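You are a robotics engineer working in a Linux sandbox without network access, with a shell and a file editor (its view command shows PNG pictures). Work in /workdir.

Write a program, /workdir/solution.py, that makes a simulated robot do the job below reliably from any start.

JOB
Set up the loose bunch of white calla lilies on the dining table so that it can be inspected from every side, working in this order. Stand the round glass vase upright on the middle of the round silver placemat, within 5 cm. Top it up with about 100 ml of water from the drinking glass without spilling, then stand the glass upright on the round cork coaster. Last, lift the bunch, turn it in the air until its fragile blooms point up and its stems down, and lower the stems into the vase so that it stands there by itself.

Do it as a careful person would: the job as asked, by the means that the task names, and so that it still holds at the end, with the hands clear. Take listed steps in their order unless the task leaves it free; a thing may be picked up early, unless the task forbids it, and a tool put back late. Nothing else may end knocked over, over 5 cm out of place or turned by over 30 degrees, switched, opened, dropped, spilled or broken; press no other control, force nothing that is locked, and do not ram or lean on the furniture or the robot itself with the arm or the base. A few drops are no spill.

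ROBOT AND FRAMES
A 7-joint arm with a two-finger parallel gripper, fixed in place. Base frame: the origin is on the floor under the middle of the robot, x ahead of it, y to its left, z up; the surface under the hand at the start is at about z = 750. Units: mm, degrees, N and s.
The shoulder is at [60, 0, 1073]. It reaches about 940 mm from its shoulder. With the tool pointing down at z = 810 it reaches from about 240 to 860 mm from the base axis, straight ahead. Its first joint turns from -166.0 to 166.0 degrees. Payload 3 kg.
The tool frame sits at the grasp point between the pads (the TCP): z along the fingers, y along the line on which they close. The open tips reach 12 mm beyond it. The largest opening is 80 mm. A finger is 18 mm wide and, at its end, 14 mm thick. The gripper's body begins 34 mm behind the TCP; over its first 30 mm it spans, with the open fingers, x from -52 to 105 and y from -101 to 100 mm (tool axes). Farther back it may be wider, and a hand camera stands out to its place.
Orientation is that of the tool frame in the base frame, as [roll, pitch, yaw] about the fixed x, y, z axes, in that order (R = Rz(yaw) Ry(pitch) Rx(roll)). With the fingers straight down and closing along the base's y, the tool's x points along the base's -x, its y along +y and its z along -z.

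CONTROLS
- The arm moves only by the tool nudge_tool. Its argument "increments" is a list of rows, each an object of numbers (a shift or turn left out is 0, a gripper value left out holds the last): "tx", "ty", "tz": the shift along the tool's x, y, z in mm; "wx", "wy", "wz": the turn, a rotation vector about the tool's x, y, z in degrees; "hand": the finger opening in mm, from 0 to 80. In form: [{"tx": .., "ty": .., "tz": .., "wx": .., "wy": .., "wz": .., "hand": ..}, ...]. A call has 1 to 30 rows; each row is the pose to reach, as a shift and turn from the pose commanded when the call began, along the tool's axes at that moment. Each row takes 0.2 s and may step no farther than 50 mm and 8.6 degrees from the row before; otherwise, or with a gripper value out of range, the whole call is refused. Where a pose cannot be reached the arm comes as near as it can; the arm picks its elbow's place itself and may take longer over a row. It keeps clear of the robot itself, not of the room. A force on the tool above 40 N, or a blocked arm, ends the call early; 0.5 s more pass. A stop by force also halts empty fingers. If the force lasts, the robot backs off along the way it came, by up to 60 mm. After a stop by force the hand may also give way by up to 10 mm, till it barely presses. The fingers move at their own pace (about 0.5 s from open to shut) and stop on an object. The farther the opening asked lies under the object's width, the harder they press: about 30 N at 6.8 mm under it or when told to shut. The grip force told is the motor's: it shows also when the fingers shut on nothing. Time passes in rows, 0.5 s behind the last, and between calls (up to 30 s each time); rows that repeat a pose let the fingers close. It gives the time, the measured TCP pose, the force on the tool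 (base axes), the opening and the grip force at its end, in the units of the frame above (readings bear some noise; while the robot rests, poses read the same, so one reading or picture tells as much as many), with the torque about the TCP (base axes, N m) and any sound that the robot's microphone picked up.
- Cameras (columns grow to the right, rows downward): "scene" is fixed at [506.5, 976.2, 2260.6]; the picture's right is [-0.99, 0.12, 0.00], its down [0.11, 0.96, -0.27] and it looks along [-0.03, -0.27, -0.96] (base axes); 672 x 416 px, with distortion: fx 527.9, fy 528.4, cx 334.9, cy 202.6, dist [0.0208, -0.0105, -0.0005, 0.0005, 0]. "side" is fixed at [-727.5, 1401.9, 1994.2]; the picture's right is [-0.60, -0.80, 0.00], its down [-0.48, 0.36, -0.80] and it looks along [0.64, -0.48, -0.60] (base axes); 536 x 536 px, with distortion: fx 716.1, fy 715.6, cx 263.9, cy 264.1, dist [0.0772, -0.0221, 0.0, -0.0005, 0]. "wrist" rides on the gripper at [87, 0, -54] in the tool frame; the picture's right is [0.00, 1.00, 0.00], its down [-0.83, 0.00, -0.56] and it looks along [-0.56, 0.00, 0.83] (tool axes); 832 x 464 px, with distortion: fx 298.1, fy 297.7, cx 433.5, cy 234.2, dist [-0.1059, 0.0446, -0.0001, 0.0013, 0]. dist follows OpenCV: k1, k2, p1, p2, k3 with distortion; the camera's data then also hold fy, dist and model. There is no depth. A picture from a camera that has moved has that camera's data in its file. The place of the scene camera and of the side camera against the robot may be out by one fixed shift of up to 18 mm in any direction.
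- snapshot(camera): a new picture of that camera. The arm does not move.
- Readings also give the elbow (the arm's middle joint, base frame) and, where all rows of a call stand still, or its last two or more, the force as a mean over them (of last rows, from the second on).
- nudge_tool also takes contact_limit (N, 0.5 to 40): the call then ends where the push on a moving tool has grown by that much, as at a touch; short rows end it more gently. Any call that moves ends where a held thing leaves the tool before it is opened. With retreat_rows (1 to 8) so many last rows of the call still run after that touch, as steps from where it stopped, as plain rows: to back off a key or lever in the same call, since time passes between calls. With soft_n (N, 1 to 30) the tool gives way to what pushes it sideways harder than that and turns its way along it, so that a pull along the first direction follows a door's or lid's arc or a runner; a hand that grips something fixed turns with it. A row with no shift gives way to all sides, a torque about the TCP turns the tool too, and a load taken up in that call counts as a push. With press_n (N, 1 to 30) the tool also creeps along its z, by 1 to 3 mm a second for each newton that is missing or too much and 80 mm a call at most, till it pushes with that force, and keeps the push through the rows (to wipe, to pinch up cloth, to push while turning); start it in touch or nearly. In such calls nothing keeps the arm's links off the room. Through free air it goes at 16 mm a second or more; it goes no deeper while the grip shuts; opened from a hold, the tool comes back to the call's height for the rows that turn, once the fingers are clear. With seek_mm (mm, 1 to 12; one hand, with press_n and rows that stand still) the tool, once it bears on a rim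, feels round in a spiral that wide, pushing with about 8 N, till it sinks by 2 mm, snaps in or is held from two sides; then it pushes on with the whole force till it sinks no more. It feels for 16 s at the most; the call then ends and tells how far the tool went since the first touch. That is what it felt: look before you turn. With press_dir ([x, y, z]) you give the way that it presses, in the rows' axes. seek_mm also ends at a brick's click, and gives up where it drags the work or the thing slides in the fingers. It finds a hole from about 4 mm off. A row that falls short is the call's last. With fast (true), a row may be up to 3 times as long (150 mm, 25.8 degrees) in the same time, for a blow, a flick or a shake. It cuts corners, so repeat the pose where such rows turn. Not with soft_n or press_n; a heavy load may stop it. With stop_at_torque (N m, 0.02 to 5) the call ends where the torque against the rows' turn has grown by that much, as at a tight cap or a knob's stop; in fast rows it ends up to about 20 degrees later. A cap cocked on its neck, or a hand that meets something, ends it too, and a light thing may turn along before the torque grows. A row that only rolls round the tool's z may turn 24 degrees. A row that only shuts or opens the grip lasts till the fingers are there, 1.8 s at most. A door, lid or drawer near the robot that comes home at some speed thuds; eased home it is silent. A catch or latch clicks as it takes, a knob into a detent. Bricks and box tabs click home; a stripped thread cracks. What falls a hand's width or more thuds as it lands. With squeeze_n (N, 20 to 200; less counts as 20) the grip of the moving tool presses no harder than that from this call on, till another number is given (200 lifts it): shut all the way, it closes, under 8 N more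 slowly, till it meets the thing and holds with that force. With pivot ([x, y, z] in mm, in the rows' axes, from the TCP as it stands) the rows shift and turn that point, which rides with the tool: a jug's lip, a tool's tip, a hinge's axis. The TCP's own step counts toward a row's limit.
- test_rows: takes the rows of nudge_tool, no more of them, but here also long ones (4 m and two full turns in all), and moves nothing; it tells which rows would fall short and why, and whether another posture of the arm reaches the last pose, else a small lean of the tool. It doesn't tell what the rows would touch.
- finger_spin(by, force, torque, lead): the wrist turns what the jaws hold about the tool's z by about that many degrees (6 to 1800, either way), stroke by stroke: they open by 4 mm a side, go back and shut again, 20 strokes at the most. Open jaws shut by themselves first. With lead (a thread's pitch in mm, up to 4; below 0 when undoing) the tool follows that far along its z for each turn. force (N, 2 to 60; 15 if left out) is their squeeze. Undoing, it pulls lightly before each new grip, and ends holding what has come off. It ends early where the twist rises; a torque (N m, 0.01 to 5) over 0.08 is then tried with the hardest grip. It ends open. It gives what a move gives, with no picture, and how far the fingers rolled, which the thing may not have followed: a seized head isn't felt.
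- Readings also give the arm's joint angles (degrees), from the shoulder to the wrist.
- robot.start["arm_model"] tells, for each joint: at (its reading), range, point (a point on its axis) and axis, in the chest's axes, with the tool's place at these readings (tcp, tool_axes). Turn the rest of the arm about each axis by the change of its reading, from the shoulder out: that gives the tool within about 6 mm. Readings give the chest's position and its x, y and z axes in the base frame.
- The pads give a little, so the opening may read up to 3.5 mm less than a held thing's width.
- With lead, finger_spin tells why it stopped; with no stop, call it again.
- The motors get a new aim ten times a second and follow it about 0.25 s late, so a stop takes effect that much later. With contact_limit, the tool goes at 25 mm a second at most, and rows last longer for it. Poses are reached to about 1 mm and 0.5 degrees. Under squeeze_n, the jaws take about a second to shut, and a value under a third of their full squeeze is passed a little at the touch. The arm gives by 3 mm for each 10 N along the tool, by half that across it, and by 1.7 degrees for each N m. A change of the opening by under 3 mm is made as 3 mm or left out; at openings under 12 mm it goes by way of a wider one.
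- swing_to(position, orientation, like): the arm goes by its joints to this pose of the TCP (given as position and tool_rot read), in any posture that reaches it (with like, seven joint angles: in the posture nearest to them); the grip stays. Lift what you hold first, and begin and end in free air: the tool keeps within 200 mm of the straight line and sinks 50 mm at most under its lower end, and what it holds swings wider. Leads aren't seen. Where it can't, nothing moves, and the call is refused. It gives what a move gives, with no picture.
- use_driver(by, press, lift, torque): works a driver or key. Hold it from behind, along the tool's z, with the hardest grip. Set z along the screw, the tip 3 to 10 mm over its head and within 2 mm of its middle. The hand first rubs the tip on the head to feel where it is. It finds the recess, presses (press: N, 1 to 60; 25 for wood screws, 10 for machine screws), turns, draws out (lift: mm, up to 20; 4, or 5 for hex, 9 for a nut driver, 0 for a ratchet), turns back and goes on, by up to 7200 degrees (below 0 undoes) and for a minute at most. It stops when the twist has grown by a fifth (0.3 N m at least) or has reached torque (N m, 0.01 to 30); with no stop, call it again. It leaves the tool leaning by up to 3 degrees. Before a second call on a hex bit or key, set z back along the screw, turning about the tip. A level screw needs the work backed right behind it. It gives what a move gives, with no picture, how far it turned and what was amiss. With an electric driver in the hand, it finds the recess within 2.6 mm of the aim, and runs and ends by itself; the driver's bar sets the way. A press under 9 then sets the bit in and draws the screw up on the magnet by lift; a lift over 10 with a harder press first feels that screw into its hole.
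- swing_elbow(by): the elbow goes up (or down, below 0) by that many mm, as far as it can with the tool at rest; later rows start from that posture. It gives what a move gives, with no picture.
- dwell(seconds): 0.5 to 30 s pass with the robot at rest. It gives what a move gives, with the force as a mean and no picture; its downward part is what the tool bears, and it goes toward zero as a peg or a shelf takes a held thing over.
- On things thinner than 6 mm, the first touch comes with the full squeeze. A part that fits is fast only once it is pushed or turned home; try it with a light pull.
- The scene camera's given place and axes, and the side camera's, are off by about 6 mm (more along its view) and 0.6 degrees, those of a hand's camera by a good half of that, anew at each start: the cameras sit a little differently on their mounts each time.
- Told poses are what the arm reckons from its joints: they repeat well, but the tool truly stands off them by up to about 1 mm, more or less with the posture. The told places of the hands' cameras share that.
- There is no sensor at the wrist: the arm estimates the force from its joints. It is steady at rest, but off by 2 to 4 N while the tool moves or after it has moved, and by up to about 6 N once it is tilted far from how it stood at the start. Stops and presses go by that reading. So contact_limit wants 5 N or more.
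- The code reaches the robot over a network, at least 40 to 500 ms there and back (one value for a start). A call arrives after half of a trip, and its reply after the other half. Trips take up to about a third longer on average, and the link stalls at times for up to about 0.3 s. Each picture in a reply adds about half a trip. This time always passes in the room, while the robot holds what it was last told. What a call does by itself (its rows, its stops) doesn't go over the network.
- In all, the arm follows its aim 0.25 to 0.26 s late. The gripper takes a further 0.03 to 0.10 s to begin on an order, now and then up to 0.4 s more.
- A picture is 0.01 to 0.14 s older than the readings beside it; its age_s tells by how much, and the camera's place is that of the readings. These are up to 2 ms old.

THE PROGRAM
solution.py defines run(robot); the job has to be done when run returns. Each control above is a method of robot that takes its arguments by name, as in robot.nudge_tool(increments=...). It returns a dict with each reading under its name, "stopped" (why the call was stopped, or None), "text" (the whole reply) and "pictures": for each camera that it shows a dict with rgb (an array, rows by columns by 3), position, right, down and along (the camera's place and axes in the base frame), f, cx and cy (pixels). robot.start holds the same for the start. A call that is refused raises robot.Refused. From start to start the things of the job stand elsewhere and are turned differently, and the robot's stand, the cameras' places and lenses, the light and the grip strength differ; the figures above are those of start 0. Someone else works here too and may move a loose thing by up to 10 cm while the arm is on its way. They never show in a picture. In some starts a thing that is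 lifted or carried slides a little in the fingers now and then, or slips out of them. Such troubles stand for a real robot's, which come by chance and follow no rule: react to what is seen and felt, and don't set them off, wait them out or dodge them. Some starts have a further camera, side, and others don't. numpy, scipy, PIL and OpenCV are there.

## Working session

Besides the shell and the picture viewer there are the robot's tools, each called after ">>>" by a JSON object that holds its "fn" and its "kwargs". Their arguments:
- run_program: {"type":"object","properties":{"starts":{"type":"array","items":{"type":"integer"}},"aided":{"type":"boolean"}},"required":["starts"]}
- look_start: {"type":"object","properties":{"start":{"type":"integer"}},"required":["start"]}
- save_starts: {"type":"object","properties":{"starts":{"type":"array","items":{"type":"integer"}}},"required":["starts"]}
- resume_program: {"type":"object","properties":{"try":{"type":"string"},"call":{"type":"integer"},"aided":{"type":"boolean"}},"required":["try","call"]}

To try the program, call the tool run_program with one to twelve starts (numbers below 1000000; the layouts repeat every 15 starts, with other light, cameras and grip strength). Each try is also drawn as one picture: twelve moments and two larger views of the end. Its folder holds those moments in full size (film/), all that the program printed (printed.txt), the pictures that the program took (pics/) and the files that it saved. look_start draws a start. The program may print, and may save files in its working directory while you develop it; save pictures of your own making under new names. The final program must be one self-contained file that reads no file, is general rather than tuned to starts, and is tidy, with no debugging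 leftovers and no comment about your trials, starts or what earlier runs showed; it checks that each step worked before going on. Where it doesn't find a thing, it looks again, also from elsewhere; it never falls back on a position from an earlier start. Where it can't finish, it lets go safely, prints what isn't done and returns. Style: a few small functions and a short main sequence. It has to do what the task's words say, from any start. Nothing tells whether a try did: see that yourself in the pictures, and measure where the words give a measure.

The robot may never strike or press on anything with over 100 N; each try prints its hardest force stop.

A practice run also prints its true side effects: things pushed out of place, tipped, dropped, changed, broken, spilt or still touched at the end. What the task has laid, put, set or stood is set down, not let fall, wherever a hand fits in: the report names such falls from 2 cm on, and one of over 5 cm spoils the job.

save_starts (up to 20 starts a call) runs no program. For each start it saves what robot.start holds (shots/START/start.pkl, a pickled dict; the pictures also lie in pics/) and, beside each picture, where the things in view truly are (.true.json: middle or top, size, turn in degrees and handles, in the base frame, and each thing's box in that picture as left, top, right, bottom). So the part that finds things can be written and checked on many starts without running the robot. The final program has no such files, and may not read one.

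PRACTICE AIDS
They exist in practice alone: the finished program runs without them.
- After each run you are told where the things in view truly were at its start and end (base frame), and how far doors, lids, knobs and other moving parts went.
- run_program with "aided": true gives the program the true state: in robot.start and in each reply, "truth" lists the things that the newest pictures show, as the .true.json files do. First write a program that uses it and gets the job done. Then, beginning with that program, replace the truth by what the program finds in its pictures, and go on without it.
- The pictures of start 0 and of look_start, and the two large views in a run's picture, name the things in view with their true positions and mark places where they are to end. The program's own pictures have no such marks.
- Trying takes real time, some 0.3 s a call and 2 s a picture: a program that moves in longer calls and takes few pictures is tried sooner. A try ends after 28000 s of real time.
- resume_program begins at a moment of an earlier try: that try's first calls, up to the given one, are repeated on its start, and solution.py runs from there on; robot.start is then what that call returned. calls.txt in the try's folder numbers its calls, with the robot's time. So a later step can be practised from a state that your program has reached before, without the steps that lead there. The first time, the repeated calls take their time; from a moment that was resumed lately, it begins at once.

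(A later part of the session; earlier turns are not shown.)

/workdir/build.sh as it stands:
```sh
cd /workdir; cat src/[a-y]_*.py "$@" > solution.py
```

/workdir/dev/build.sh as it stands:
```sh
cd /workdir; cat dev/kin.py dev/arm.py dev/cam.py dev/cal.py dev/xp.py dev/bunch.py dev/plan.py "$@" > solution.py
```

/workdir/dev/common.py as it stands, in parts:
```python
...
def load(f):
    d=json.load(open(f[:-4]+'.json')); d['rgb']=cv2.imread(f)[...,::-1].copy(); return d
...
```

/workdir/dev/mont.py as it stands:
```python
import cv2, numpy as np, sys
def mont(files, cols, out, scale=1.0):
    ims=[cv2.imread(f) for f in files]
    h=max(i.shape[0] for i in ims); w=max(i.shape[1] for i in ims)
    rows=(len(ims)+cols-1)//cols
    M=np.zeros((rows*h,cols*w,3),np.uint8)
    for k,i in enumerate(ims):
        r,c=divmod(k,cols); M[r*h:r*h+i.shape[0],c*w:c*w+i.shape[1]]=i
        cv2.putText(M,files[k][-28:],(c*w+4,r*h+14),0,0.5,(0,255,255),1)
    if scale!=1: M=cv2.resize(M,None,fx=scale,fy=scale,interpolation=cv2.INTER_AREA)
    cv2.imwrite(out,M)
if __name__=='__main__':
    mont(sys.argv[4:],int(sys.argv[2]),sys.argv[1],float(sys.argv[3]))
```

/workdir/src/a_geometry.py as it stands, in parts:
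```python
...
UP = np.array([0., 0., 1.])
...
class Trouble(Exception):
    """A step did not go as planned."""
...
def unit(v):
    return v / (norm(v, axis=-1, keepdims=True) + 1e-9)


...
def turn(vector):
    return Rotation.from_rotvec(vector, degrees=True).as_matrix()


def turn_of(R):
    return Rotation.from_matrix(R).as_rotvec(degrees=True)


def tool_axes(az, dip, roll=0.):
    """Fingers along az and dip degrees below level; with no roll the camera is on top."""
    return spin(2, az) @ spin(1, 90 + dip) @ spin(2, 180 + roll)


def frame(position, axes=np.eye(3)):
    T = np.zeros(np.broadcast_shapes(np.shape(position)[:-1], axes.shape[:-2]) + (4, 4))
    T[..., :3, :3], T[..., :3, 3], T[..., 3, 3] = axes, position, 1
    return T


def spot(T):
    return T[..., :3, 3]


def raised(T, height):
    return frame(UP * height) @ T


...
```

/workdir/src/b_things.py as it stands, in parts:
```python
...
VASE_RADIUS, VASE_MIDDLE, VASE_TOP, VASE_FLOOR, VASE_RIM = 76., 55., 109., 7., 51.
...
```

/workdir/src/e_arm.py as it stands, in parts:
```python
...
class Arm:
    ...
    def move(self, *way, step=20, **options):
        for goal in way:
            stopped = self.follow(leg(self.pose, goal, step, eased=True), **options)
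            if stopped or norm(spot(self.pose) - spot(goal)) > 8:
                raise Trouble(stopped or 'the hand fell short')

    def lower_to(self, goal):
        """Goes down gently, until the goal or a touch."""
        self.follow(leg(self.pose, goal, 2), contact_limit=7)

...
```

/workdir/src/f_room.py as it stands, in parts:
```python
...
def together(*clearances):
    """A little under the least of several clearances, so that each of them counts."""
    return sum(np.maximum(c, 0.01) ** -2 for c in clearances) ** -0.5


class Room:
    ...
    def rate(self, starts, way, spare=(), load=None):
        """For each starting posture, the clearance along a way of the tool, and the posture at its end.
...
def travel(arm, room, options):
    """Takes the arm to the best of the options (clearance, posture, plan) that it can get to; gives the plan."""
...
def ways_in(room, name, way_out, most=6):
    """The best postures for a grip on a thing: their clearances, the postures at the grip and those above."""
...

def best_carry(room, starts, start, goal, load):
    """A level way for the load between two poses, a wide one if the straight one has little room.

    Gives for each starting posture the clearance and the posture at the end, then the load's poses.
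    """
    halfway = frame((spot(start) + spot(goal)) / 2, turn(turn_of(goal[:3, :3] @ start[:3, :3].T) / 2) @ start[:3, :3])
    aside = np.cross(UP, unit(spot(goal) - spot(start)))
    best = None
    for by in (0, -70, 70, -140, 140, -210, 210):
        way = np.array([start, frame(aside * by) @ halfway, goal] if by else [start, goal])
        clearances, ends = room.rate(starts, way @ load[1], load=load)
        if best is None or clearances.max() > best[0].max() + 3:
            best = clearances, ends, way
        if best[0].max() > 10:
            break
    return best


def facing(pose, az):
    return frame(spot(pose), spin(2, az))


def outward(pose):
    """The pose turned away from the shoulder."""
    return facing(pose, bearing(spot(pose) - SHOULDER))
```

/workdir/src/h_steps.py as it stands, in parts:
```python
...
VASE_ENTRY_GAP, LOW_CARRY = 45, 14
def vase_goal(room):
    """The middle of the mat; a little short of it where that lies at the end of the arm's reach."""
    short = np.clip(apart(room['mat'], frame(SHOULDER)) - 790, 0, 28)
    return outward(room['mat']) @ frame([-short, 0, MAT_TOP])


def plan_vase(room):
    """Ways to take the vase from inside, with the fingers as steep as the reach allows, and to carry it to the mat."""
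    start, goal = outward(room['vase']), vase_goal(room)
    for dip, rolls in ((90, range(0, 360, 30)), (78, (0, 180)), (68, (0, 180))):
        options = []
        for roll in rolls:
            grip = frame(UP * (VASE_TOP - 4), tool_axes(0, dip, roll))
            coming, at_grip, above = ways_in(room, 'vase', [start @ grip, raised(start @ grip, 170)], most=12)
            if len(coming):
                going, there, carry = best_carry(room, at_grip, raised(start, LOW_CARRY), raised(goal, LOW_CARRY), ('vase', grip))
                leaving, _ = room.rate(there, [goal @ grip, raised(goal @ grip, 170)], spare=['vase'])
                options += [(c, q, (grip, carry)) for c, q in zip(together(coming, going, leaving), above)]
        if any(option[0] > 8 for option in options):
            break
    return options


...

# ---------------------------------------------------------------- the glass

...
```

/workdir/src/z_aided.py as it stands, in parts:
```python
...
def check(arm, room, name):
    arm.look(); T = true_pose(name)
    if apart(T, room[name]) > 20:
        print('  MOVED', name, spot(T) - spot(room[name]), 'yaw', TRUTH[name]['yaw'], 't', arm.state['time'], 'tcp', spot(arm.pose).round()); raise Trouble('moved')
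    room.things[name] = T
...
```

```bash
cd /workdir; export OMP_NUM_THREADS=1 OPENBLAS_NUM_THREADS=1; python3 - <<'E'
p='src/f_room.py'; s=open(p).read()
a=s.index('def best_carry('); b=s.index('def facing(')
s=s[:a]+'''def best_carry(room, starts, start, goal, load):
    """A low way for the load between two poses, wide or a little higher if the straight one has little room.

    Gives for each starting posture the clearance and the posture at the end, then the load's poses.
    """
    halfway = frame((spot(start) + spot(goal)) / 2, turn(turn_of(goal[:3, :3] @ start[:3, :3].T) / 2) @ start[:3, :3])
    aside = np.cross(UP, unit(spot(goal) - spot(start)))
    ways = [[start, goal]] + [[start, frame(aside * by) @ halfway, goal] for by in (-70, 70, -140, 140, -210, 210)]
    best = None
    for way in map(np.array, ways + [[start, raised(start, 28), raised(goal, 28), goal]]):
        clearances, ends = room.rate(starts, way @ load[1], load=load)
        if best is None or clearances.max() > best[0].max() + 3:
            best = clearances, ends, way
        if best[0].max() > 10:
            break
    return best


'''+s[b:]
open(p,'w').write(s)
p='src/h_steps.py'; s=open(p).read()
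a=s.index('def plan_vase('); b=s.index('# ---------------------------------------------------------------- the glass')
s=s[:a]+'''def vase_way_out(vase, grip):
    return [outward(vase) @ frame([-back, 0, up]) @ grip for back, up in ((0, 0), (0, 35), (15, 90), (50, 170))]


def plan_vase(room):
    """Ways to take the vase from inside, with the fingers as steep as the reach allows, and to carry it to the mat."""
    start, goal, options = outward(room['vase']), vase_goal(room), []
    for dip, rolls in ((90, range(0, 360, 30)), (84, (0, 180)), (77, (0, 180)), (68, (0, 180))):
        for roll in rolls:
            grip = frame(UP * (VASE_TOP - 4), tool_axes(0, dip, roll))
            coming, at_grip, above = ways_in(room, 'vase', vase_way_out(start, grip), most=12)
            if len(coming):
                going, there, carry = best_carry(room, at_grip, raised(start, LOW_CARRY), raised(goal, LOW_CARRY), ('vase', grip))
                leaving, _ = room.rate(there, vase_way_out(goal, grip), spare=['vase'])
                options += [(c, q, (grip, carry)) for c, q in zip(together(coming, going, leaving), above)]
        if any(option[0] > 8 for option in options):
            break
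    return options


def stand_vase_on_mat(arm, room):
    grip, carry = travel(arm, room, plan_vase(room))
    arm.grip(VASE_ENTRY_GAP)
    for k in (2, 1):
        way = vase_way_out(room['vase'], grip)
        arm.move(way[k])
        arm.way_back = way[k:]
        check(arm, room, 'vase')
    arm.move(outward(room['vase']) @ grip, step=5, contact_limit=8)
    arm.grip(80)
    for pose in carry:
        if not 66 < arm.gap < 76:
            raise Trouble('the vase is not on the fingers')
        arm.move(pose @ grip, step=10)
    arm.lower_to(raised(carry[-1] @ grip, -LOW_CARRY - 2))
    arm.grip(VASE_ENTRY_GAP)
    room.things['vase'] = vase_goal(room)
    arm.move(*vase_way_out(room['vase'], grip)[1:])


'''+s[b:]
open(p,'w').write(s)
E
sh build.sh src/z_aided.py; time python3 dev/fake.py 12,1,2,3,4,6,7,8,9,10,11,13,14 2>&1 | cut -c1-110 | sed 's/np.float64//g'
```

```text
== start 12
    options 141 best 6.1 [-20.  22.  37. 102. -16.  55.  10.] []
vase done t 34 cpu 1 [(743.0), (451.0), 805.0] tilt 0
    options 5 best 7.6 [ -2.  35.  -3.  89. 137.  29.  37.] [15, 90, 0]
glass done t 109 cpu 10 [(828.0), (-59.0), 805.0] tilt 0
    options 252 best 6.0 [  72.   48.   -8.   57.  -39.  137. -198.] [100]
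bunch done t 176 cpu 1 [(744.0), (438.0), 903.0] tilt 0
calls 76 pics 41
== start 1
    options 93 best 20.8 [ 67.   1.   3. 125.  -0.  54. -60.] []
vase done t 31 cpu 0 [(566.0), (534.0), 805.0] tilt 0
    options 5 best 12.4 [ 90.  27.   2. 103. -48. 116. -35.] [315, 375, 0]
glass done t 101 cpu 10 [(93.0), (424.0), 805.0] tilt 0
    options 180 best 4.2 [ 11.  18.  52. 110. 128.  31.  65.] [260]
bunch done t 169 cpu 1 [(569.0), (547.0), 903.0] tilt 0
calls 69 pics 41
== start 2
    options 86 best 30.0 [ 44. -11.  28. 137.   7.  53.  -5.] []
vase done t 33 cpu 0 [(516.0), (484.0), 805.0] tilt 0
    options 5 best 12.3 [ 74.  10. -18. 128.  58. 104.  33.] [180, 75, 40]
glass done t 105 cpu 8 [(120.0), (286.0), 805.0] tilt 0
    options 180 best 4.2 [ 14.   1.  46. 125. 135.  41.  69.] [260]
bunch done t 170 cpu 1 [(519.0), (497.0), 903.0] tilt 0
calls 71 pics 41
== start 3
    options 101 best 22.2 [ 77.  -4. -13. 130.  -1.  54. -29.] []
vase done t 31 cpu 0 [(616.0), (484.0), 805.0] tilt 0
    options 5 best 12.4 [ 61.  11. -37. 129.  59. 107.  31.] [150, 75, 40]
glass done t 102 cpu 10 [(107.0), (312.0), 805.0] tilt 0
    options 216 best 4.2 [ 21.  11.  32. 115. 122.  42.  75.] [260]
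bunch done t 168 cpu 1 [(619.0), (497.0), 903.0] tilt 0
calls 68 pics 41
== start 4
    options 86 best 25.1 [ 70. -10.   3. 137.   1.  53. -60.] []
vase done t 33 cpu 0 [(516.0), (484.0), 805.0] tilt 0
    options 5 best 12.4 [ 78.  20.  23. 114. -43. 120. -24.] [315, 375, 0]
glass done t 103 cpu 9 [(33.0), (465.0), 805.0] tilt 0
    options 180 best 4.2 [ 14.   1.  46. 125. 135.  41.  69.] [260]
bunch done t 168 cpu 1 [(519.0), (497.0), 903.0] tilt 0
calls 71 pics 41
== start 6
    options 92 best 32.1 [ 40.  -8.  28. 134.   4.  53. -33.] []
vase done t 33 cpu 0 [(566.0), (484.0), 805.0] tilt 0
    options 5 best 12.4 [ 47.   7. -34. 133.  47. 110.  27.] [150, 75, 40]
glass done t 103 cpu 9 [(119.0), (475.0), 805.0] tilt 0
    options 180 best 4.2 [ 32.   5.  24. 121. 128.  43.  73.] [260]
bunch done t 168 cpu 1 [(569.0), (497.0), 903.0] tilt 0
calls 70 pics 41
== start 7
    options 86 best 31.6 [-40.  22. 116. 136. -24.  57. -12.] []
vase done t 33 cpu 0 [(516.0), (484.0), 805.0] tilt 0
    options 5 best 12.3 [ 82.  10. -29. 128.  43. 114.  24.] [195, 75, 40]
glass done t 105 cpu 8 [(30.0), (477.0), 805.0] tilt 0
    options 180 best 4.2 [ 14.   1.  46. 125. 135.  41.  69.] [260]
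bunch done t 172 cpu 1 [(519.0), (497.0), 903.0] tilt 0
calls 72 pics 41
== start 8
    options 92 best 31.8 [-26.  44. 103. 130. -46.  69.   4.] []
vase done t 35 cpu 0 [(566.0), (484.0), 805.0] tilt 0
    options 5 best 12.4 [ 82.  17.   5. 117. -37. 117. -25.] [300, 375, 0]
glass done t 107 cpu 9 [(79.0), (346.0), 805.0] tilt 0
    options 180 best 4.2 [ 32.   5.  24. 121. 128.  43.  73.] [260]
bunch done t 172 cpu 1 [(569.0), (497.0), 903.0] tilt 0
calls 72 pics 41
== start 9
    options 92 best 20.2 [ 65.  -7.   3. 134.   0.  53.  30.] []
vase done t 31 cpu 0 [(566.0), (484.0), 805.0] tilt 0
    options 5 best 12.3 [ 56.  10. -33. 129.  58. 107.  31.] [150, 75, 40]
glass done t 100 cpu 9 [(84.0), (404.0), 805.0] tilt 0
    options 180 best 4.2 [ 32.   5.  24. 121. 128.  43.  73.] [260]
bunch done t 166 cpu 1 [(569.0), (497.0), 903.0] tilt 0
calls 69 pics 41
== start 10
    options 140 best 26.8 [-12. -19.  -7. 146.  -3.  53. -28.] []
vase done t 29 cpu 0 [(484.0), (-466.0), 805.0] tilt 0
    options 5 best 12.2 [-41.  -2. -34. 143.  45. 105.  28.] [60, 15, 0]
glass done t 104 cpu 8 [(388.0), (12.0), 805.0] tilt 0
    options 432 best 5.9 [ -63.   60.   31.   50.   53.   87. -110.] [110]
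bunch done t 167 cpu 1 [(488.0), (-479.0), 903.0] tilt 0
calls 69 pics 41
== start 11
    options 101 best 31.0 [-34.  21. 101. 129. -25.  58. -12.] []
vase done t 33 cpu 0 [(616.0), (484.0), 805.0] tilt 0
    options 5 best 12.4 [ 47.  24. -36. 112.  54. 120.  27.] [150, 105, 0]
glass done t 107 cpu 9 [(170.0), (303.0), 805.0] tilt 0
    options 216 best 4.2 [ 21.  11.  32. 115. 122.  42.  75.] [260]
bunch done t 172 cpu 1 [(619.0), (497.0), 903.0] tilt 0
calls 72 pics 41
== start 13
    options 92 best 25.3 [ 40.  -8.  28. 134.   4.  53.  -3.] []
vase done t 31 cpu 0 [(566.0), (484.0), 805.0] tilt 0
    options 5 best 12.2 [ 65.  11. -16. 127.  64. 100.  36.] [165, 75, 40]
glass done t 101 cpu 9 [(148.0), (284.0), 805.0] tilt 0
    options 180 best 4.2 [ 32.   5.  24. 121. 128.  43.  73.] [260]
bunch done t 170 cpu 1 [(569.0), (497.0), 903.0] tilt 0
calls 69 pics 41
== start 14
    options 82 best 15.5 [ 49. -13.  29. 139.   8.  53.  24.] []
vase done t 33 cpu 0 [(466.0), (484.0), 805.0] tilt 0
    options 5 best 12.2 [ 51.  -5. -17. 147.  61.  95.  34.] [150, 120, 0]
glass done t 111 cpu 9 [(29.0), (334.0), 805.0] tilt 0
    options 396 best 5.8 [  62.   60.  -31.   50.  104.  100. -112.] [210]
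bunch done t 176 cpu 1 [(478.0), (490.0), 903.0] tilt 0
calls 73 pics 41
real	2m29.027s
user	2m28.867s
sys	0m0.366s
```

>>> {"fn": "run_program", "kwargs": {"starts": [0,5,12,14], "aided": true}}

```text
start 0: the program ran to its end; ended at 162 s after 98 calls; force stops 0; side effects: lilies is still touched; picture: runs/021_start0/film.png
truly, at the start (base frame, mm): glass vase middle [310.0, 500.0, 805.0], turned -90.0 degrees; round placemat middle [616.0, 484.0, 751.0], turned -90.0 degrees; drinking glass middle [178.0, 259.0, 805.0], turned -179.0 degrees; cork coaster middle [136.0, 401.0, 753.0], turned -156.0 degrees; calla lily bunch middle [399.0, 842.0, 903.0], turned -90.0 degrees; glass vase top [310.0, 500.0, 757.0], turned -90.0 degrees
truly, at the end (base frame, mm): glass vase middle [615.0, 484.0, 806.0], turned -113.0 degrees; round placemat middle [616.0, 484.0, 751.0], turned -90.0 degrees; drinking glass middle [131.0, 401.0, 811.0], turned -165.0 degrees; cork coaster middle [136.0, 401.0, 753.0], turned -156.0 degrees; calla lily bunch middle [604.0, 471.0, 920.0], turned -85.0 degrees; glass vase top [615.0, 484.0, 758.0], turned -113.0 degrees; escape key middle [807.0, 614.0, 766.0], slid to -0.0 (shut 0.0, open 2.0); grave key middle [821.0, 605.0, 766.0], slid to -0.0 (shut 0.0, open 2.0); tab key middle [840.0, 600.0, 765.0], slid to -0.0 (shut 0.0, open 2.0); caps lock key middle [858.0, 593.0, 765.0], slid to -0.0 (shut 0.0, open 2.0); dim key middle [816.0, 631.0, 765.0], slid to -0.0 (shut 0.0, open 2.0); 1 key middle [831.0, 622.0, 765.0], slid to -0.0 (shut 0.0, open 2.0); control key middle [889.0, 570.0, 766.0], slid to -0.0 (shut 0.0, open 2.0); left shift key middle [877.0, 588.0, 765.0], slid to -0.0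 (shut 0.0, open 2.0); Q key middle [852.0, 621.0, 765.0], slid to -0.0 (shut 0.0, open 2.0); bright key middle [826.0, 649.0, 765.0], slid to -0.0 (shut 0.0, open 2.0)
truly, parts that move: dial turns from 0 (shut) to 355 (open) degrees: 0 at the start, 0 to 0 on the way, 0 at the end; escape key slides from 0 (shut) to 2 (open) mm: -0 at the start, -0 to -0 on the way, -0 at the end; grave key slides from 0 (shut) to 2 (open) mm: -0 at the start, -0 to -0 on the way, -0 at the end; dim key slides from 0 (shut) to 2 (open) mm: -0 at the start, -0 to -0 on the way, -0 at the end; tab key slides from 0 (shut) to 2 (open) mm: -0 at the start, -0 to -0 on the way, -0 at the end; 1 key slides from 0 (shut) to 2 (open) mm: -0 at the start, -0 to -0 on the way, -0 at the end; caps lock key slides from 0 (shut) to 2 (open) mm: -0 at the start, -0 to -0 on the way, -0 at the end; bright key slides from 0 (shut) to 2 (open) mm: -0 at the start, -0 to -0 on the way, -0 at the end
vase done t 37.2 cpu 0 [615.0, 484.0, 806.0] tilt 0
glass done t 120.5 cpu 8 [131.0, 401.0, 811.0] tilt 0
TROUBLE bunch the hand fell short 161.9 12.0 [604.0, 471.0, 920.0] 49

start 5: the program ran to its end; ended at 147 s after 79 calls; force stops 0; side effects: laptop lid is still touched; picture: runs/021_start5/film.png
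truly, at the start (base frame, mm): glass vase middle [500.0, -160.0, 805.0], turned 180.0 degrees; round placemat middle [484.0, -466.0, 751.0], turned 180.0 degrees; drinking glass middle [354.0, -152.0, 805.0], turned 58.0 degrees; cork coaster middle [341.0, 45.0, 753.0], turned 174.0 degrees; calla lily bunch middle [842.0, -249.0, 903.0], turned 180.0 degrees; glass vase top [500.0, -160.0, 757.0], turned 180.0 degrees
truly, at the end (base frame, mm): glass vase middle [485.0, -466.0, 806.0], turned 153.0 degrees; round placemat middle [484.0, -466.0, 751.0], turned 180.0 degrees; drinking glass middle [339.0, 44.0, 811.0], turned 12.0 degrees; cork coaster middle [341.0, 45.0, 753.0], turned 174.0 degrees; calla lily bunch middle [842.0, -249.0, 903.0], turned 180.0 degrees; laptop lid middle [755.0, -671.0, 872.0], turned to 101.7 degrees (shut 0.0, open 105.0); escape key middle [614.0, -657.0, 766.0], slid to -0.0 (shut 0.0, open 2.0); dim key middle [631.0, -667.0, 765.0], slid to -0.0 (shut 0.0, open 2.0); bright key middle [649.0, -676.0, 765.0], slid to -0.0 (shut 0.0, open 2.0); mute key middle [666.0, -686.0, 765.0], slid to -0.0 (shut 0.0, open 2.0); grave key middle [605.0, -672.0, 766.0], slid to -0.0 (shut 0.0, open 2.0); 1 key middle [622.0, -681.0, 765.0], slid to -0.0 (shut 0.0, open 2.0); record key middle [683.0, -696.0, 765.0], slid to -0.0 (shut 0.0, open 2.0); 2 key middle [639.0, -690.0, 765.0], slid to -0.0 (shut 0.0, open 2.0); 3 key middle [656.0, -700.0, 765.0], slid to -0.0 (shut 0.0, open 2.0); live key middle [701.0, -706.0, 765.0], slid to -0.0 (shut 0.0, open 2.0)
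truly, parts that move: dial turns from 0 (shut) to 355 (open) degrees: 0 at the start, 0 to 0 on the way, 0 at the end; escape key slides from 0 (shut) to 2 (open) mm: -0 at the start, -0 to -0 on the way, -0 at the end; grave key slides from 0 (shut) to 2 (open) mm: -0 at the start, -0 to -0 on the way, -0 at the end; dim key slides from 0 (shut) to 2 (open) mm: -0 at the start, -0 to -0 on the way, -0 at the end; tab key slides from 0 (shut) to 2 (open) mm: -0 at the start, -0 to -0 on the way, -0 at the end; 1 key slides from 0 (shut) to 2 (open) mm: -0 at the start, -0 to -0 on the way, -0 at the end; caps lock key slides from 0 (shut) to 2 (open) mm: -0 at the start, -0 to -0 on the way, -0 at the end; bright key slides from 0 (shut) to 2 (open) mm: -0 at the start, -0 to -0 on the way, -0 at the end
  swing off [-10.  -0.  10.   0.  -1.  -0.   1.]
vase done t 41.1 cpu 0 [485.0, -466.0, 806.0] tilt 0
glass done t 125.3 cpu 8 [339.0, 44.0, 811.0] tilt 0
  STOP bunch 146.6 stopped in row 7: the arm was blocked (hand on something outside); the commanded pose is n
TROUBLE bunch stopped in row 7: the arm was blocked (hand on something outside); the commanded pose is now the measured one 146.6 25.5 [842.0, -249.0, 903.0] 0

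start 12: the program ran to its end; ended at 166 s after 94 calls; force stops 0; side effects: laptop lid is still touched; picture: runs/021_start12/film.png
truly, at the start (base frame, mm): glass vase middle [750.0, 160.0, 805.0], turned 0.0 degrees; round placemat middle [766.0, 466.0, 751.0], turned 0.0 degrees; drinking glass middle [944.0, -27.0, 805.0], turned 171.0 degrees; cork coaster middle [828.0, -59.0, 753.0], turned -165.0 degrees; calla lily bunch middle [408.0, 249.0, 903.0], turned 0.0 degrees; glass vase top [750.0, 160.0, 757.0], turned 0.0 degrees; microphone head middle [320.0, -350.0, 892.0], turned to 0.0 degrees (shut 0.0, open 60.0); clicker next button middle [330.0, -200.0, 768.0], slid to -0.0 (shut 0.0, open 2.0); clicker back button middle [306.0, -200.0, 768.0], slid to -0.0 (shut 0.0, open 2.0); USB stick middle [400.0, -200.0, 754.0], turned 0.0 degrees; slide clicker middle [300.0, -200.0, 759.0], turned 0.0 degrees; notebook middle [570.0, -190.0, 756.0], turned -80.0 degrees; desk microphone middle [320.0, -350.0, 813.0], turned 0.0 degrees; microphone mute button middle [286.0, -370.0, 767.0], slid to -0.0 (shut 0.0, open 2.0)
truly, at the end (base frame, mm): glass vase middle [743.0, 450.0, 806.0], turned 24.0 degrees; round placemat middle [766.0, 466.0, 751.0], turned 0.0 degrees; drinking glass middle [829.0, -59.0, 811.0], turned -159.0 degrees; cork coaster middle [828.0, -59.0, 753.0], turned -165.0 degrees; calla lily bunch middle [408.0, 249.0, 903.0], turned 0.0 degrees; glass vase top [743.0, 450.0, 759.0], turned 24.0 degrees; laptop lid middle [496.0, 672.0, 872.0], turned to 101.1 degrees (shut 0.0, open 105.0); live key middle [549.0, 705.0, 765.0], slid to -0.0 (shut 0.0, open 2.0); save key middle [532.0,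 715.0, 765.0], slid to -0.0 (shut 0.0, open 2.0); record key middle [567.0, 695.0, 765.0], slid to -0.0 (shut 0.0, open 2.0); home key middle [514.0, 725.0, 765.0], slid to -0.0 (shut 0.0, open 2.0); mute key middle [584.0, 686.0, 765.0], slid to -0.0 (shut 0.0, open 2.0); f8 key middle [497.0, 734.0, 765.0], slid to -0.0 (shut 0.0, open 2.0); bright key middle [601.0, 676.0, 765.0], slid to -0.0 (shut 0.0, open 2.0); f9 key middle [480.0, 744.0, 765.0], slid to -0.0 (shut 0.0, open 2.0); dim key middle [619.0, 666.0, 765.0], slid to -0.0 (shut 0.0, open 2.0)
truly, parts that move: microphone head turns from 0 (shut) to 60 (open) degrees: 0 at the start, 0 to 0 on the way, 0 at the end; clicker next button slides from 0 (shut) to 2 (open) mm: -0 at the start, -0 to -0 on the way, -0 at the end; clicker back button slides from 0 (shut) to 2 (open) mm: -0 at the start, -0 to -0 on the way, -0 at the end; microphone mute button slides from 0 (shut) to 2 (open) mm: -0 at the start, -0 to -0 on the way, -0 at the end; dial turns from 0 (shut) to 355 (open) degrees: 0 at the start, 0 to 0 on the way, 0 at the end; escape key slides from 0 (shut) to 2 (open) mm: -0 at the start, -0 to -0 on the way, -0 at the end; grave key slides from 0 (shut) to 2 (open) mm: -0 at the start, -0 to -0 on the way, -0 at the end; dim key slides from 0 (shut) to 2 (open) mm: -0 at the start, -0 to -0 on the way, -0 at the end
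vase done t 46.7 cpu 1 [743.0, 450.0, 806.0] tilt 0
glass done t 135.1 cpu 10 [829.0, -59.0, 811.0] tilt 0
  STOP bunch 165.5 stopped in row 8: the arm was blocked (hand on something outside); the commanded pose is n
TROUBLE bunch stopped in row 8: the arm was blocked (hand on something outside); the commanded pose is now the measured one 165.5 26.4 [408.0, 249.0, 903.0] 0

start 14: the program ran to its end; ended at 170 s after 84 calls; force stops 0; side effects: laptop lid is still touched; picture: runs/021_start14/film.png
truly, at the start (base frame, mm): glass vase middle [160.0, 500.0, 805.0], turned -90.0 degrees; round placemat middle [466.0, 484.0, 751.0], turned -90.0 degrees; drinking glass middle [151.0, 372.0, 805.0], turned -176.0 degrees; cork coaster middle [29.0, 334.0, 753.0], turned 156.0 degrees; calla lily bunch middle [249.0, 842.0, 903.0], turned -90.0 degrees; glass vase top [160.0, 500.0, 757.0], turned -90.0 degrees
truly, at the end (base frame, mm): glass vase middle [467.0, 484.0, 806.0], turned -119.0 degrees; round placemat middle [466.0, 484.0, 751.0], turned -90.0 degrees; drinking glass middle [25.0, 335.0, 811.0], turned -154.0 degrees; cork coaster middle [29.0, 334.0, 753.0], turned 155.0 degrees; calla lily bunch middle [249.0, 842.0, 903.0], turned -90.0 degrees; laptop lid middle [672.0, 756.0, 872.0], turned to 101.8 degrees (shut 0.0, open 105.0); escape key middle [657.0, 616.0, 766.0], slid to -0.0 (shut 0.0, open 2.0); dim key middle [667.0, 633.0, 765.0], slid to -0.0 (shut 0.0, open 2.0); bright key middle [677.0, 650.0, 765.0], slid to -0.0 (shut 0.0, open 2.0); grave key middle [672.0, 607.0, 766.0], slid to -0.0 (shut 0.0, open 2.0); 1 key middle [681.0, 624.0, 765.0], slid to -0.0 (shut 0.0, open 2.0); 2 key middle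 [691.0, 641.0, 765.0], slid to -0.0 (shut 0.0, open 2.0); tab key middle [691.0, 602.0, 765.0], slid to -0.0 (shut 0.0, open 2.0); Q key middle [703.0, 623.0, 765.0], slid to -0.0 (shut 0.0, open 2.0); caps lock key middle [709.0, 594.0, 765.0], slid to -0.0 (shut 0.0, open 2.0); A key middle [722.0, 617.0, 765.0], slid to -0.0 (shut 0.0, open 2.0)
truly, parts that move: dial turns from 0 (shut) to 355 (open) degrees: 0 at the start, 0 to 0 on the way, 0 at the end; escape key slides from 0 (shut) to 2 (open) mm: -0 at the start, -0 to -0 on the way, -0 at the end; grave key slides from 0 (shut) to 2 (open) mm: -0 at the start, -0 to -0 on the way, -0 at the end; dim key slides from 0 (shut) to 2 (open) mm: -0 at the start, -0 to -0 on the way, -0 at the end; tab key slides from 0 (shut) to 2 (open) mm: -0 at the start, -0 to -0 on the way, -0 at the end; 1 key slides from 0 (shut) to 2 (open) mm: -0 at the start, -0 to -0 on the way, -0 at the end; caps lock key slides from 0 (shut) to 2 (open) mm: -0 at the start, -0 to -0 on the way, -0 at the end; bright key slides from 0 (shut) to 2 (open) mm: -0 at the start, -0 to -0 on the way, -0 at the end
vase done t 43.9 cpu 0 [467.0, 484.0, 806.0] tilt 0
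glass done t 145.6 cpu 8 [25.0, 335.0, 811.0] tilt 0
  STOP bunch 168.9 stopped in row 7: the arm was blocked (hand on something outside); the commanded pose is n
TROUBLE bunch stopped in row 7: the arm was blocked (hand on something outside); the commanded pose is now the measured one 168.9 25.6 [249.0, 842.0, 903.0] 0
```

View /workdir/runs/021_start0/film.png

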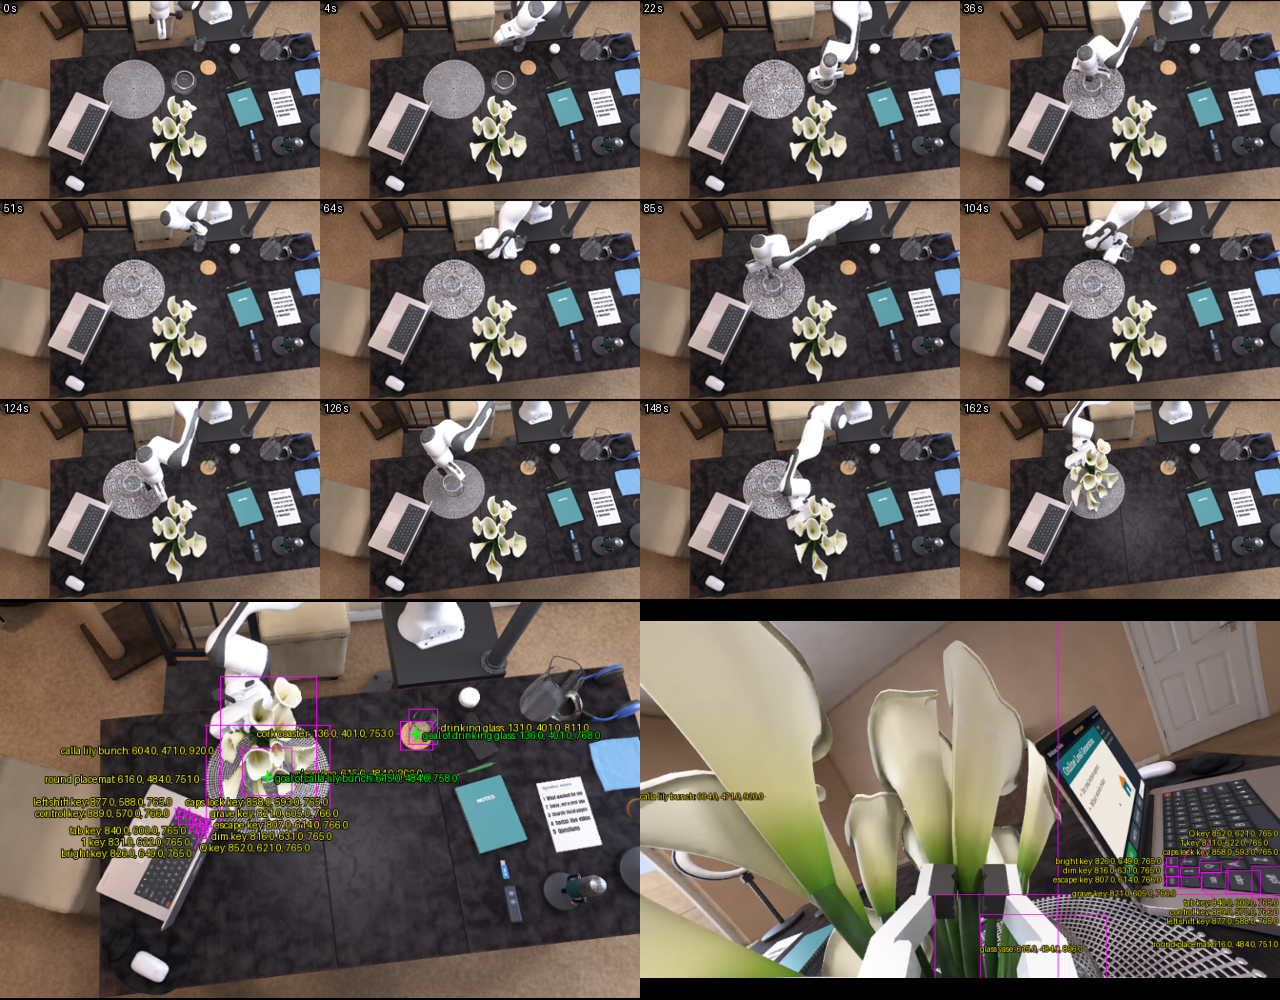

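View /workdir/runs/021_start5/film.png

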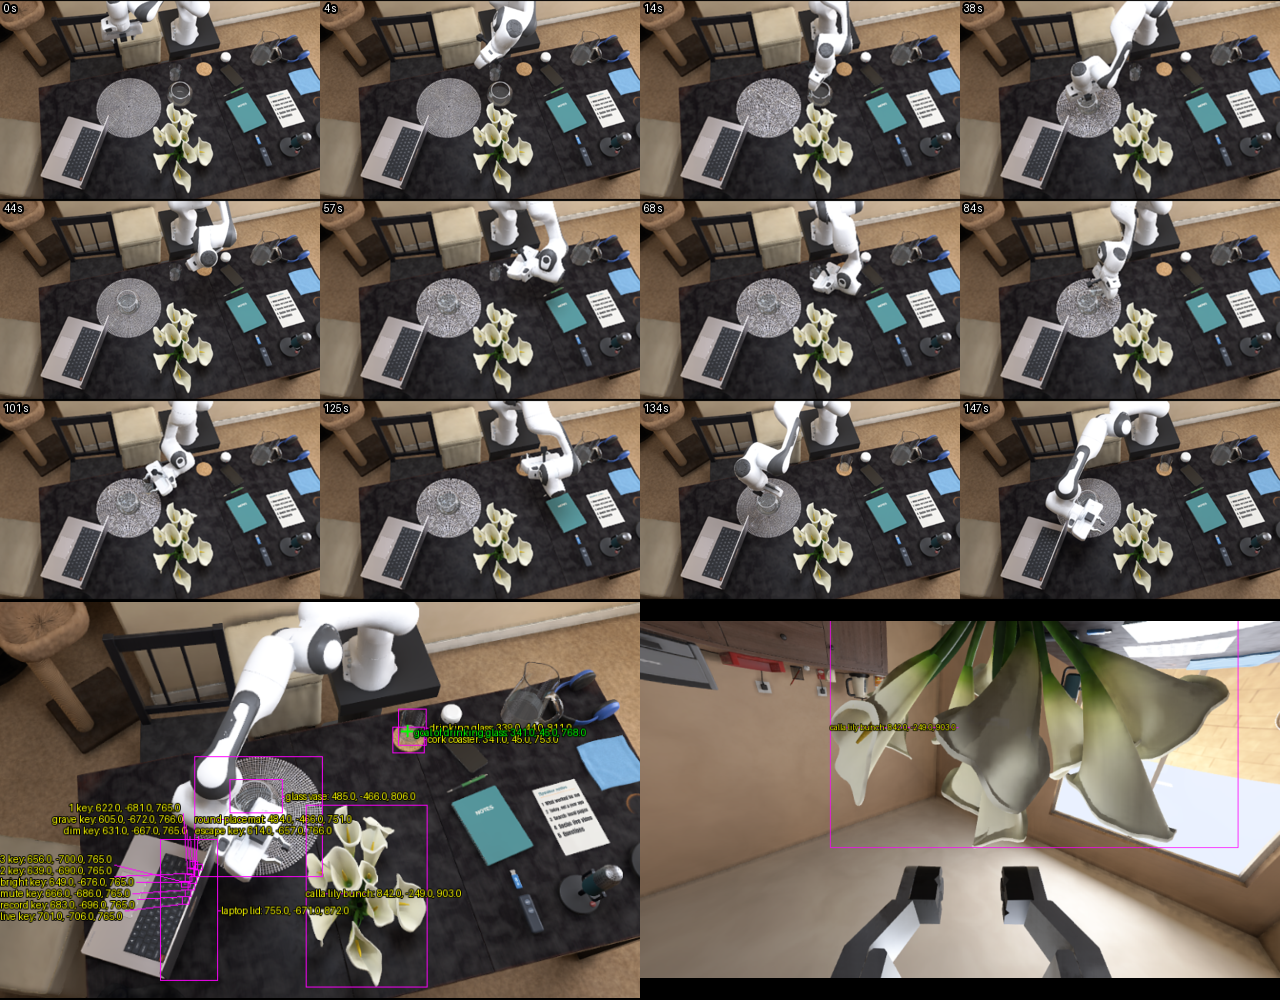

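```bash
cd /workdir; tail -22 runs/021_start0/calls.txt | cut -c1-200; ls runs/021_start0/pics | tail -24; python3 - <<'E'
import pickle,numpy as np
L=pickle.load(open('/workdir/runs/021_start0/log.pkl','rb'))
for e in L[-14:]:
    t=e['truth']['bunch']; print(e['camera'],e['time'],np.round(e['p']),np.round(e['rot']),np.round(e['q']),e['gap'],t['centre'],t['yaw'],t['tilt'],t['foot_top_z'])
E
```

```text
77 131.1 s swing_to
78 132.7 s nudge_tool
79 133.4 s nudge_tool
80 133.5 s snapshot
81 136.3 s nudge_tool
82 136.4 s snapshot
83 138.3 s nudge_tool
84 138.4 s snapshot
85 140.4 s nudge_tool
86 140.5 s snapshot
87 142.3 s nudge_tool
88 142.3 s snapshot
89 144.8 s nudge_tool
90 146.1 s nudge_tool
91 146.2 s snapshot
92 148.2 s nudge_tool
93 148.3 s snapshot
94 151.9 s nudge_tool
95 158.4 s nudge_tool
96 158.5 s snapshot
97 161.9 s nudge_tool
98 162.0 s snapshot
086_scene.json
086_scene.png
088_wrist.json
088_wrist.png
089_scene.json
089_scene.png
096_wrist.json
096_wrist.png
098_wrist.json
098_wrist.png
100_wrist.json
100_wrist.png
103_wrist.json
103_wrist.png
105_wrist.json
105_wrist.png
108_wrist.json
108_wrist.png
111_wrist.json
111_wrist.png
115_wrist.json
115_wrist.png
117_wrist.json
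117_wrist.png
wrist 120.5 [ 214.  423. 1034.] [ 180.  -78. -165.] [ 75.  26. -27. 105.  46. 125.  25.] 80.0 [399.0, 842.0, 903.0] -90.0 0 [747.0, 1058.0]
wrist 123.6 [ 475.  605. 1071.] [ 165.   -6. -163.] [43. 33. 12. 75.  9. 69. 34.] 80.0 [399.0, 842.0, 903.0] -90.0 0 [747.0, 1058.0]
scene 123.6 [ 475.  605. 1071.] [ 165.   -6. -163.] [43. 33. 12. 75.  9. 69. 34.] 80.0 [399.0, 842.0, 903.0] -90.0 0 [747.0, 1058.0]
wrist 125.5 [ 590.  511. 1079.] [ 160.   -2. -140.] [30. 39. 15. 63. 11. 81. -0.] 80.0 [399.0, 842.0, 903.0] -90.0 0 [747.0, 1058.0]
scene 125.5 [ 590.  511. 1079.] [ 160.   -2. -140.] [30. 39. 15. 63. 11. 81. -0.] 80.0 [399.0, 842.0, 903.0] -90.0 0 [747.0, 1058.0]
wrist 133.4 [ 440.  585. 1145.] [-97. -55.   4.] [ 19.  11.  34. 114. 121.  42.  76.] 26.4 [399.0, 842.0, 903.0] -90.0 0 [747.0, 1058.0]
wrist 136.3 [440. 586. 943.] [-96. -55.   2.] [ 23.  34.  28. 115. 128.  51.  50.] 26.4 [399.0, 842.0, 903.0] -90.0 0 [747.0, 1058.0]
wrist 138.3 [465. 682. 898.] [-85. -52.   1.] [ 30.  55.  27.  88. 116.  54.  60.] 26.4 [399.0, 842.0, 903.0] -90.0 0 [747.0, 1058.0]
wrist 140.4 [461. 723. 891.] [-76. -54.  -6.] [ 34.  63.  27.  78. 117.  56.  57.] 26.4 [399.0, 842.0, 903.0] -90.0 0 [747.0, 1058.0]
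wrist 142.3 [452. 753. 887.] [-64. -54. -14.] [ 37.  70.  28.  68. 116.  59.  55.] 26.4 [399.0, 842.0, 903.0] -90.0 0 [747.0, 1058.0]
wrist 146.1 [450. 773. 885.] [-54. -56. -19.] [ 41.  78.  27.  55. 112.  64.  58.] 12.0 [399.0, 841.0, 903.0] -89.0 0 [746.0, 1059.0]
wrist 148.2 [450. 774. 905.] [-54. -56. -20.] [ 40.  75.  28.  58. 112.  63.  57.] 11.8 [394.0, 837.0, 912.0] -85.0 7 [727.0, 1096.0]
wrist 158.4 [ 656.  420. 1021.] [-55. -56. -29.] [  4.  43.  20.  98. 106.  84.  64.] 13.5 [601.0, 464.0, 961.0] -92.0 58 [684.0, 1238.0]
wrist 161.9 [661. 418. 967.] [-53. -55. -31.] [  4.  51.  19.  94. 106.  86.  61.] 12.0 [604.0, 471.0, 920.0] -85.0 49 [645.0, 1195.0]
```

```bash
cd /workdir; P=runs/021_start0/pics; python3 dev/mont.py dev/m.png 3 0.6 $P/096_wrist.png $P/098_wrist.png $P/100_wrist.png $P/103_wrist.png $P/105_wrist.png $P/108_wrist.png $P/111_wrist.png $P/115_wrist.png $P/117_wrist.png; ls runs/021_start0/film; cat runs/019_start1/printed.txt | tail -30
```

```text
00_0s.png
01_4s.png
02_22s.png
03_36s.png
04_51s.png
05_64s.png
06_85s.png
07_104s.png
08_124s.png
09_126s.png
10_148s.png
11_162s.png
hand [2.0, 2.0, 2.0, 7.0, 14.0, 18.0, 23.0, 28.0, 27.0, 29.0, 29.0, 27.0, 26.0, 47.0, 51.0, 42.0, 37.0, 42.0, 58.0, 78.0, 102.0, 121.0, 140.0]
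posture [ 51.  83.  24.  44. 117.  60.  59.] score 5.0 [5.] dq 1.4
pre [403.0, 803.0, 884.0] gap 26.3 0.0 F [0.0, -0.7, -3.5]  | [349.0, 892.0, 903.0] yaw -90.0 tilt 0 z [747.0, 1058.0]
at [400.0, 823.0, 884.0] gap 26.3 0.0 F [-0.1, -1.8, -3.8]  | [349.0, 892.0, 903.0] yaw -90.0 tilt 0 z [747.0, 1058.0]
grip [400.0, 822.0, 885.0] gap 11.5 24.6 F [-1.0, -3.7, -3.3]  | [349.0, 891.0, 903.0] yaw -89.0 tilt 0 z [747.0, 1059.0]
lift [400.0, 823.0, 890.0] gap 11.1 25.1 F [-1.0, 0.1, -7.3]  | [344.0, 888.0, 904.0] yaw -85.0 tilt 3 z [737.0, 1070.0]
lift [400.0, 823.0, 901.0] gap 11.1 25.1 F [-2.3, 0.5, -8.7]  | [343.0, 886.0, 914.0] yaw -83.0 tilt 4 z [745.0, 1083.0]
lift [400.0, 822.0, 1020.0] gap 11.1 24.7 F [-1.4, 0.7, -9.0]  | [343.0, 885.0, 1033.0] yaw -83.0 tilt 4 z [865.0, 1200.0]
over [569.0, 459.0, 1020.0] gap 11.1 24.5 F [1.0, -3.2, -5.1]  | [565.0, 543.0, 1032.0] yaw -123.0 tilt 4 z [861.0, 1203.0]
down 80 [569.0, 459.0, 975.0] gap 11.1 25.2 F [2.3, -1.7, -6.4]  | [566.0, 543.0, 987.0] yaw -124.0 tilt 4 z [817.0, 1157.0] | [565.0, 535.0, 806.0] yaw -90.0 tilt 0 z [752.0, 861.0]
down 40 [569.0, 458.0, 934.0] gap 11.1 25.3 F [1.6, -2.1, -6.1]  | [569.0, 542.0, 952.0] yaw -126.0 tilt 3 z [786.0, 1119.0] | [565.0, 535.0, 806.0] yaw -90.0 tilt 0 z [752.0, 861.0]
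down 20 [569.0, 459.0, 914.0] gap 11.1 24.7 F [0.8, -2.3, -8.1]  | [571.0, 542.0, 934.0] yaw -127.0 tilt 3 z [768.0, 1101.0] | [565.0, 535.0, 806.0] yaw -90.0 tilt 0 z [752.0, 861.0]
down 10 [569.0, 459.0, 903.0] gap 11.1 24.9 F [-0.7, -4.5, -8.0]  | [572.0, 543.0, 924.0] yaw -127.0 tilt 3 z [758.0, 1090.0] | [565.0, 535.0, 806.0] yaw -90.0 tilt 0 z [752.0, 861.0]
down 5 [568.0, 459.0, 899.0] gap 11.1 25.4 F [0.8, -2.2, -4.1]  | [572.0, 542.0, 919.0] yaw -128.0 tilt 3 z [750.0, 1088.0] | [565.0, 535.0, 806.0] yaw -90.0 tilt 0 z [752.0, 861.0]
down 0 [569.0, 459.0, 894.0] gap 11.1 24.9 F [0.0, -3.1, -6.3]  | [573.0, 543.0, 914.0] yaw -128.0 tilt 3 z [747.0, 1082.0] | [565.0, 535.0, 806.0] yaw -90.0 tilt 0 z [752.0, 861.0]
open [569.0, 459.0, 894.0] gap 26.3 0.0 F [0.3, -2.5, -3.9]  | [578.0, 544.0, 911.0] yaw -129.0 tilt 0 z [756.0, 1067.0]
out [558.0, 441.0, 894.0] gap 26.3 0.0 F [0.4, -0.7, -5.1]  | [578.0, 544.0, 911.0] yaw -129.0 tilt 0 z [756.0, 1067.0]
out [544.0, 380.0, 894.0] gap 26.3 0.0 F [1.3, -2.0, -4.3]  | [578.0, 544.0, 911.0] yaw -129.0 tilt 0 z [756.0, 1067.0]
out [533.0, 358.0, 912.0] gap 26.3 0.0 F [1.1, -2.2, -3.1]  | [578.0, 544.0, 911.0] yaw -129.0 tilt 0 z [756.0, 1067.0]
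out [515.0, 315.0, 936.0] gap 26.3 0.1 F [1.8, -1.5, -3.4]  | [578.0, 544.0, 911.0] yaw -129.0 tilt 0 z [756.0, 1067.0]
out [516.0, 313.0, 1184.0] gap 26.3 0.2 F [1.3, -1.7, -5.2]  | [578.0, 544.0, 911.0] yaw -129.0 tilt 0 z [756.0, 1067.0]
```

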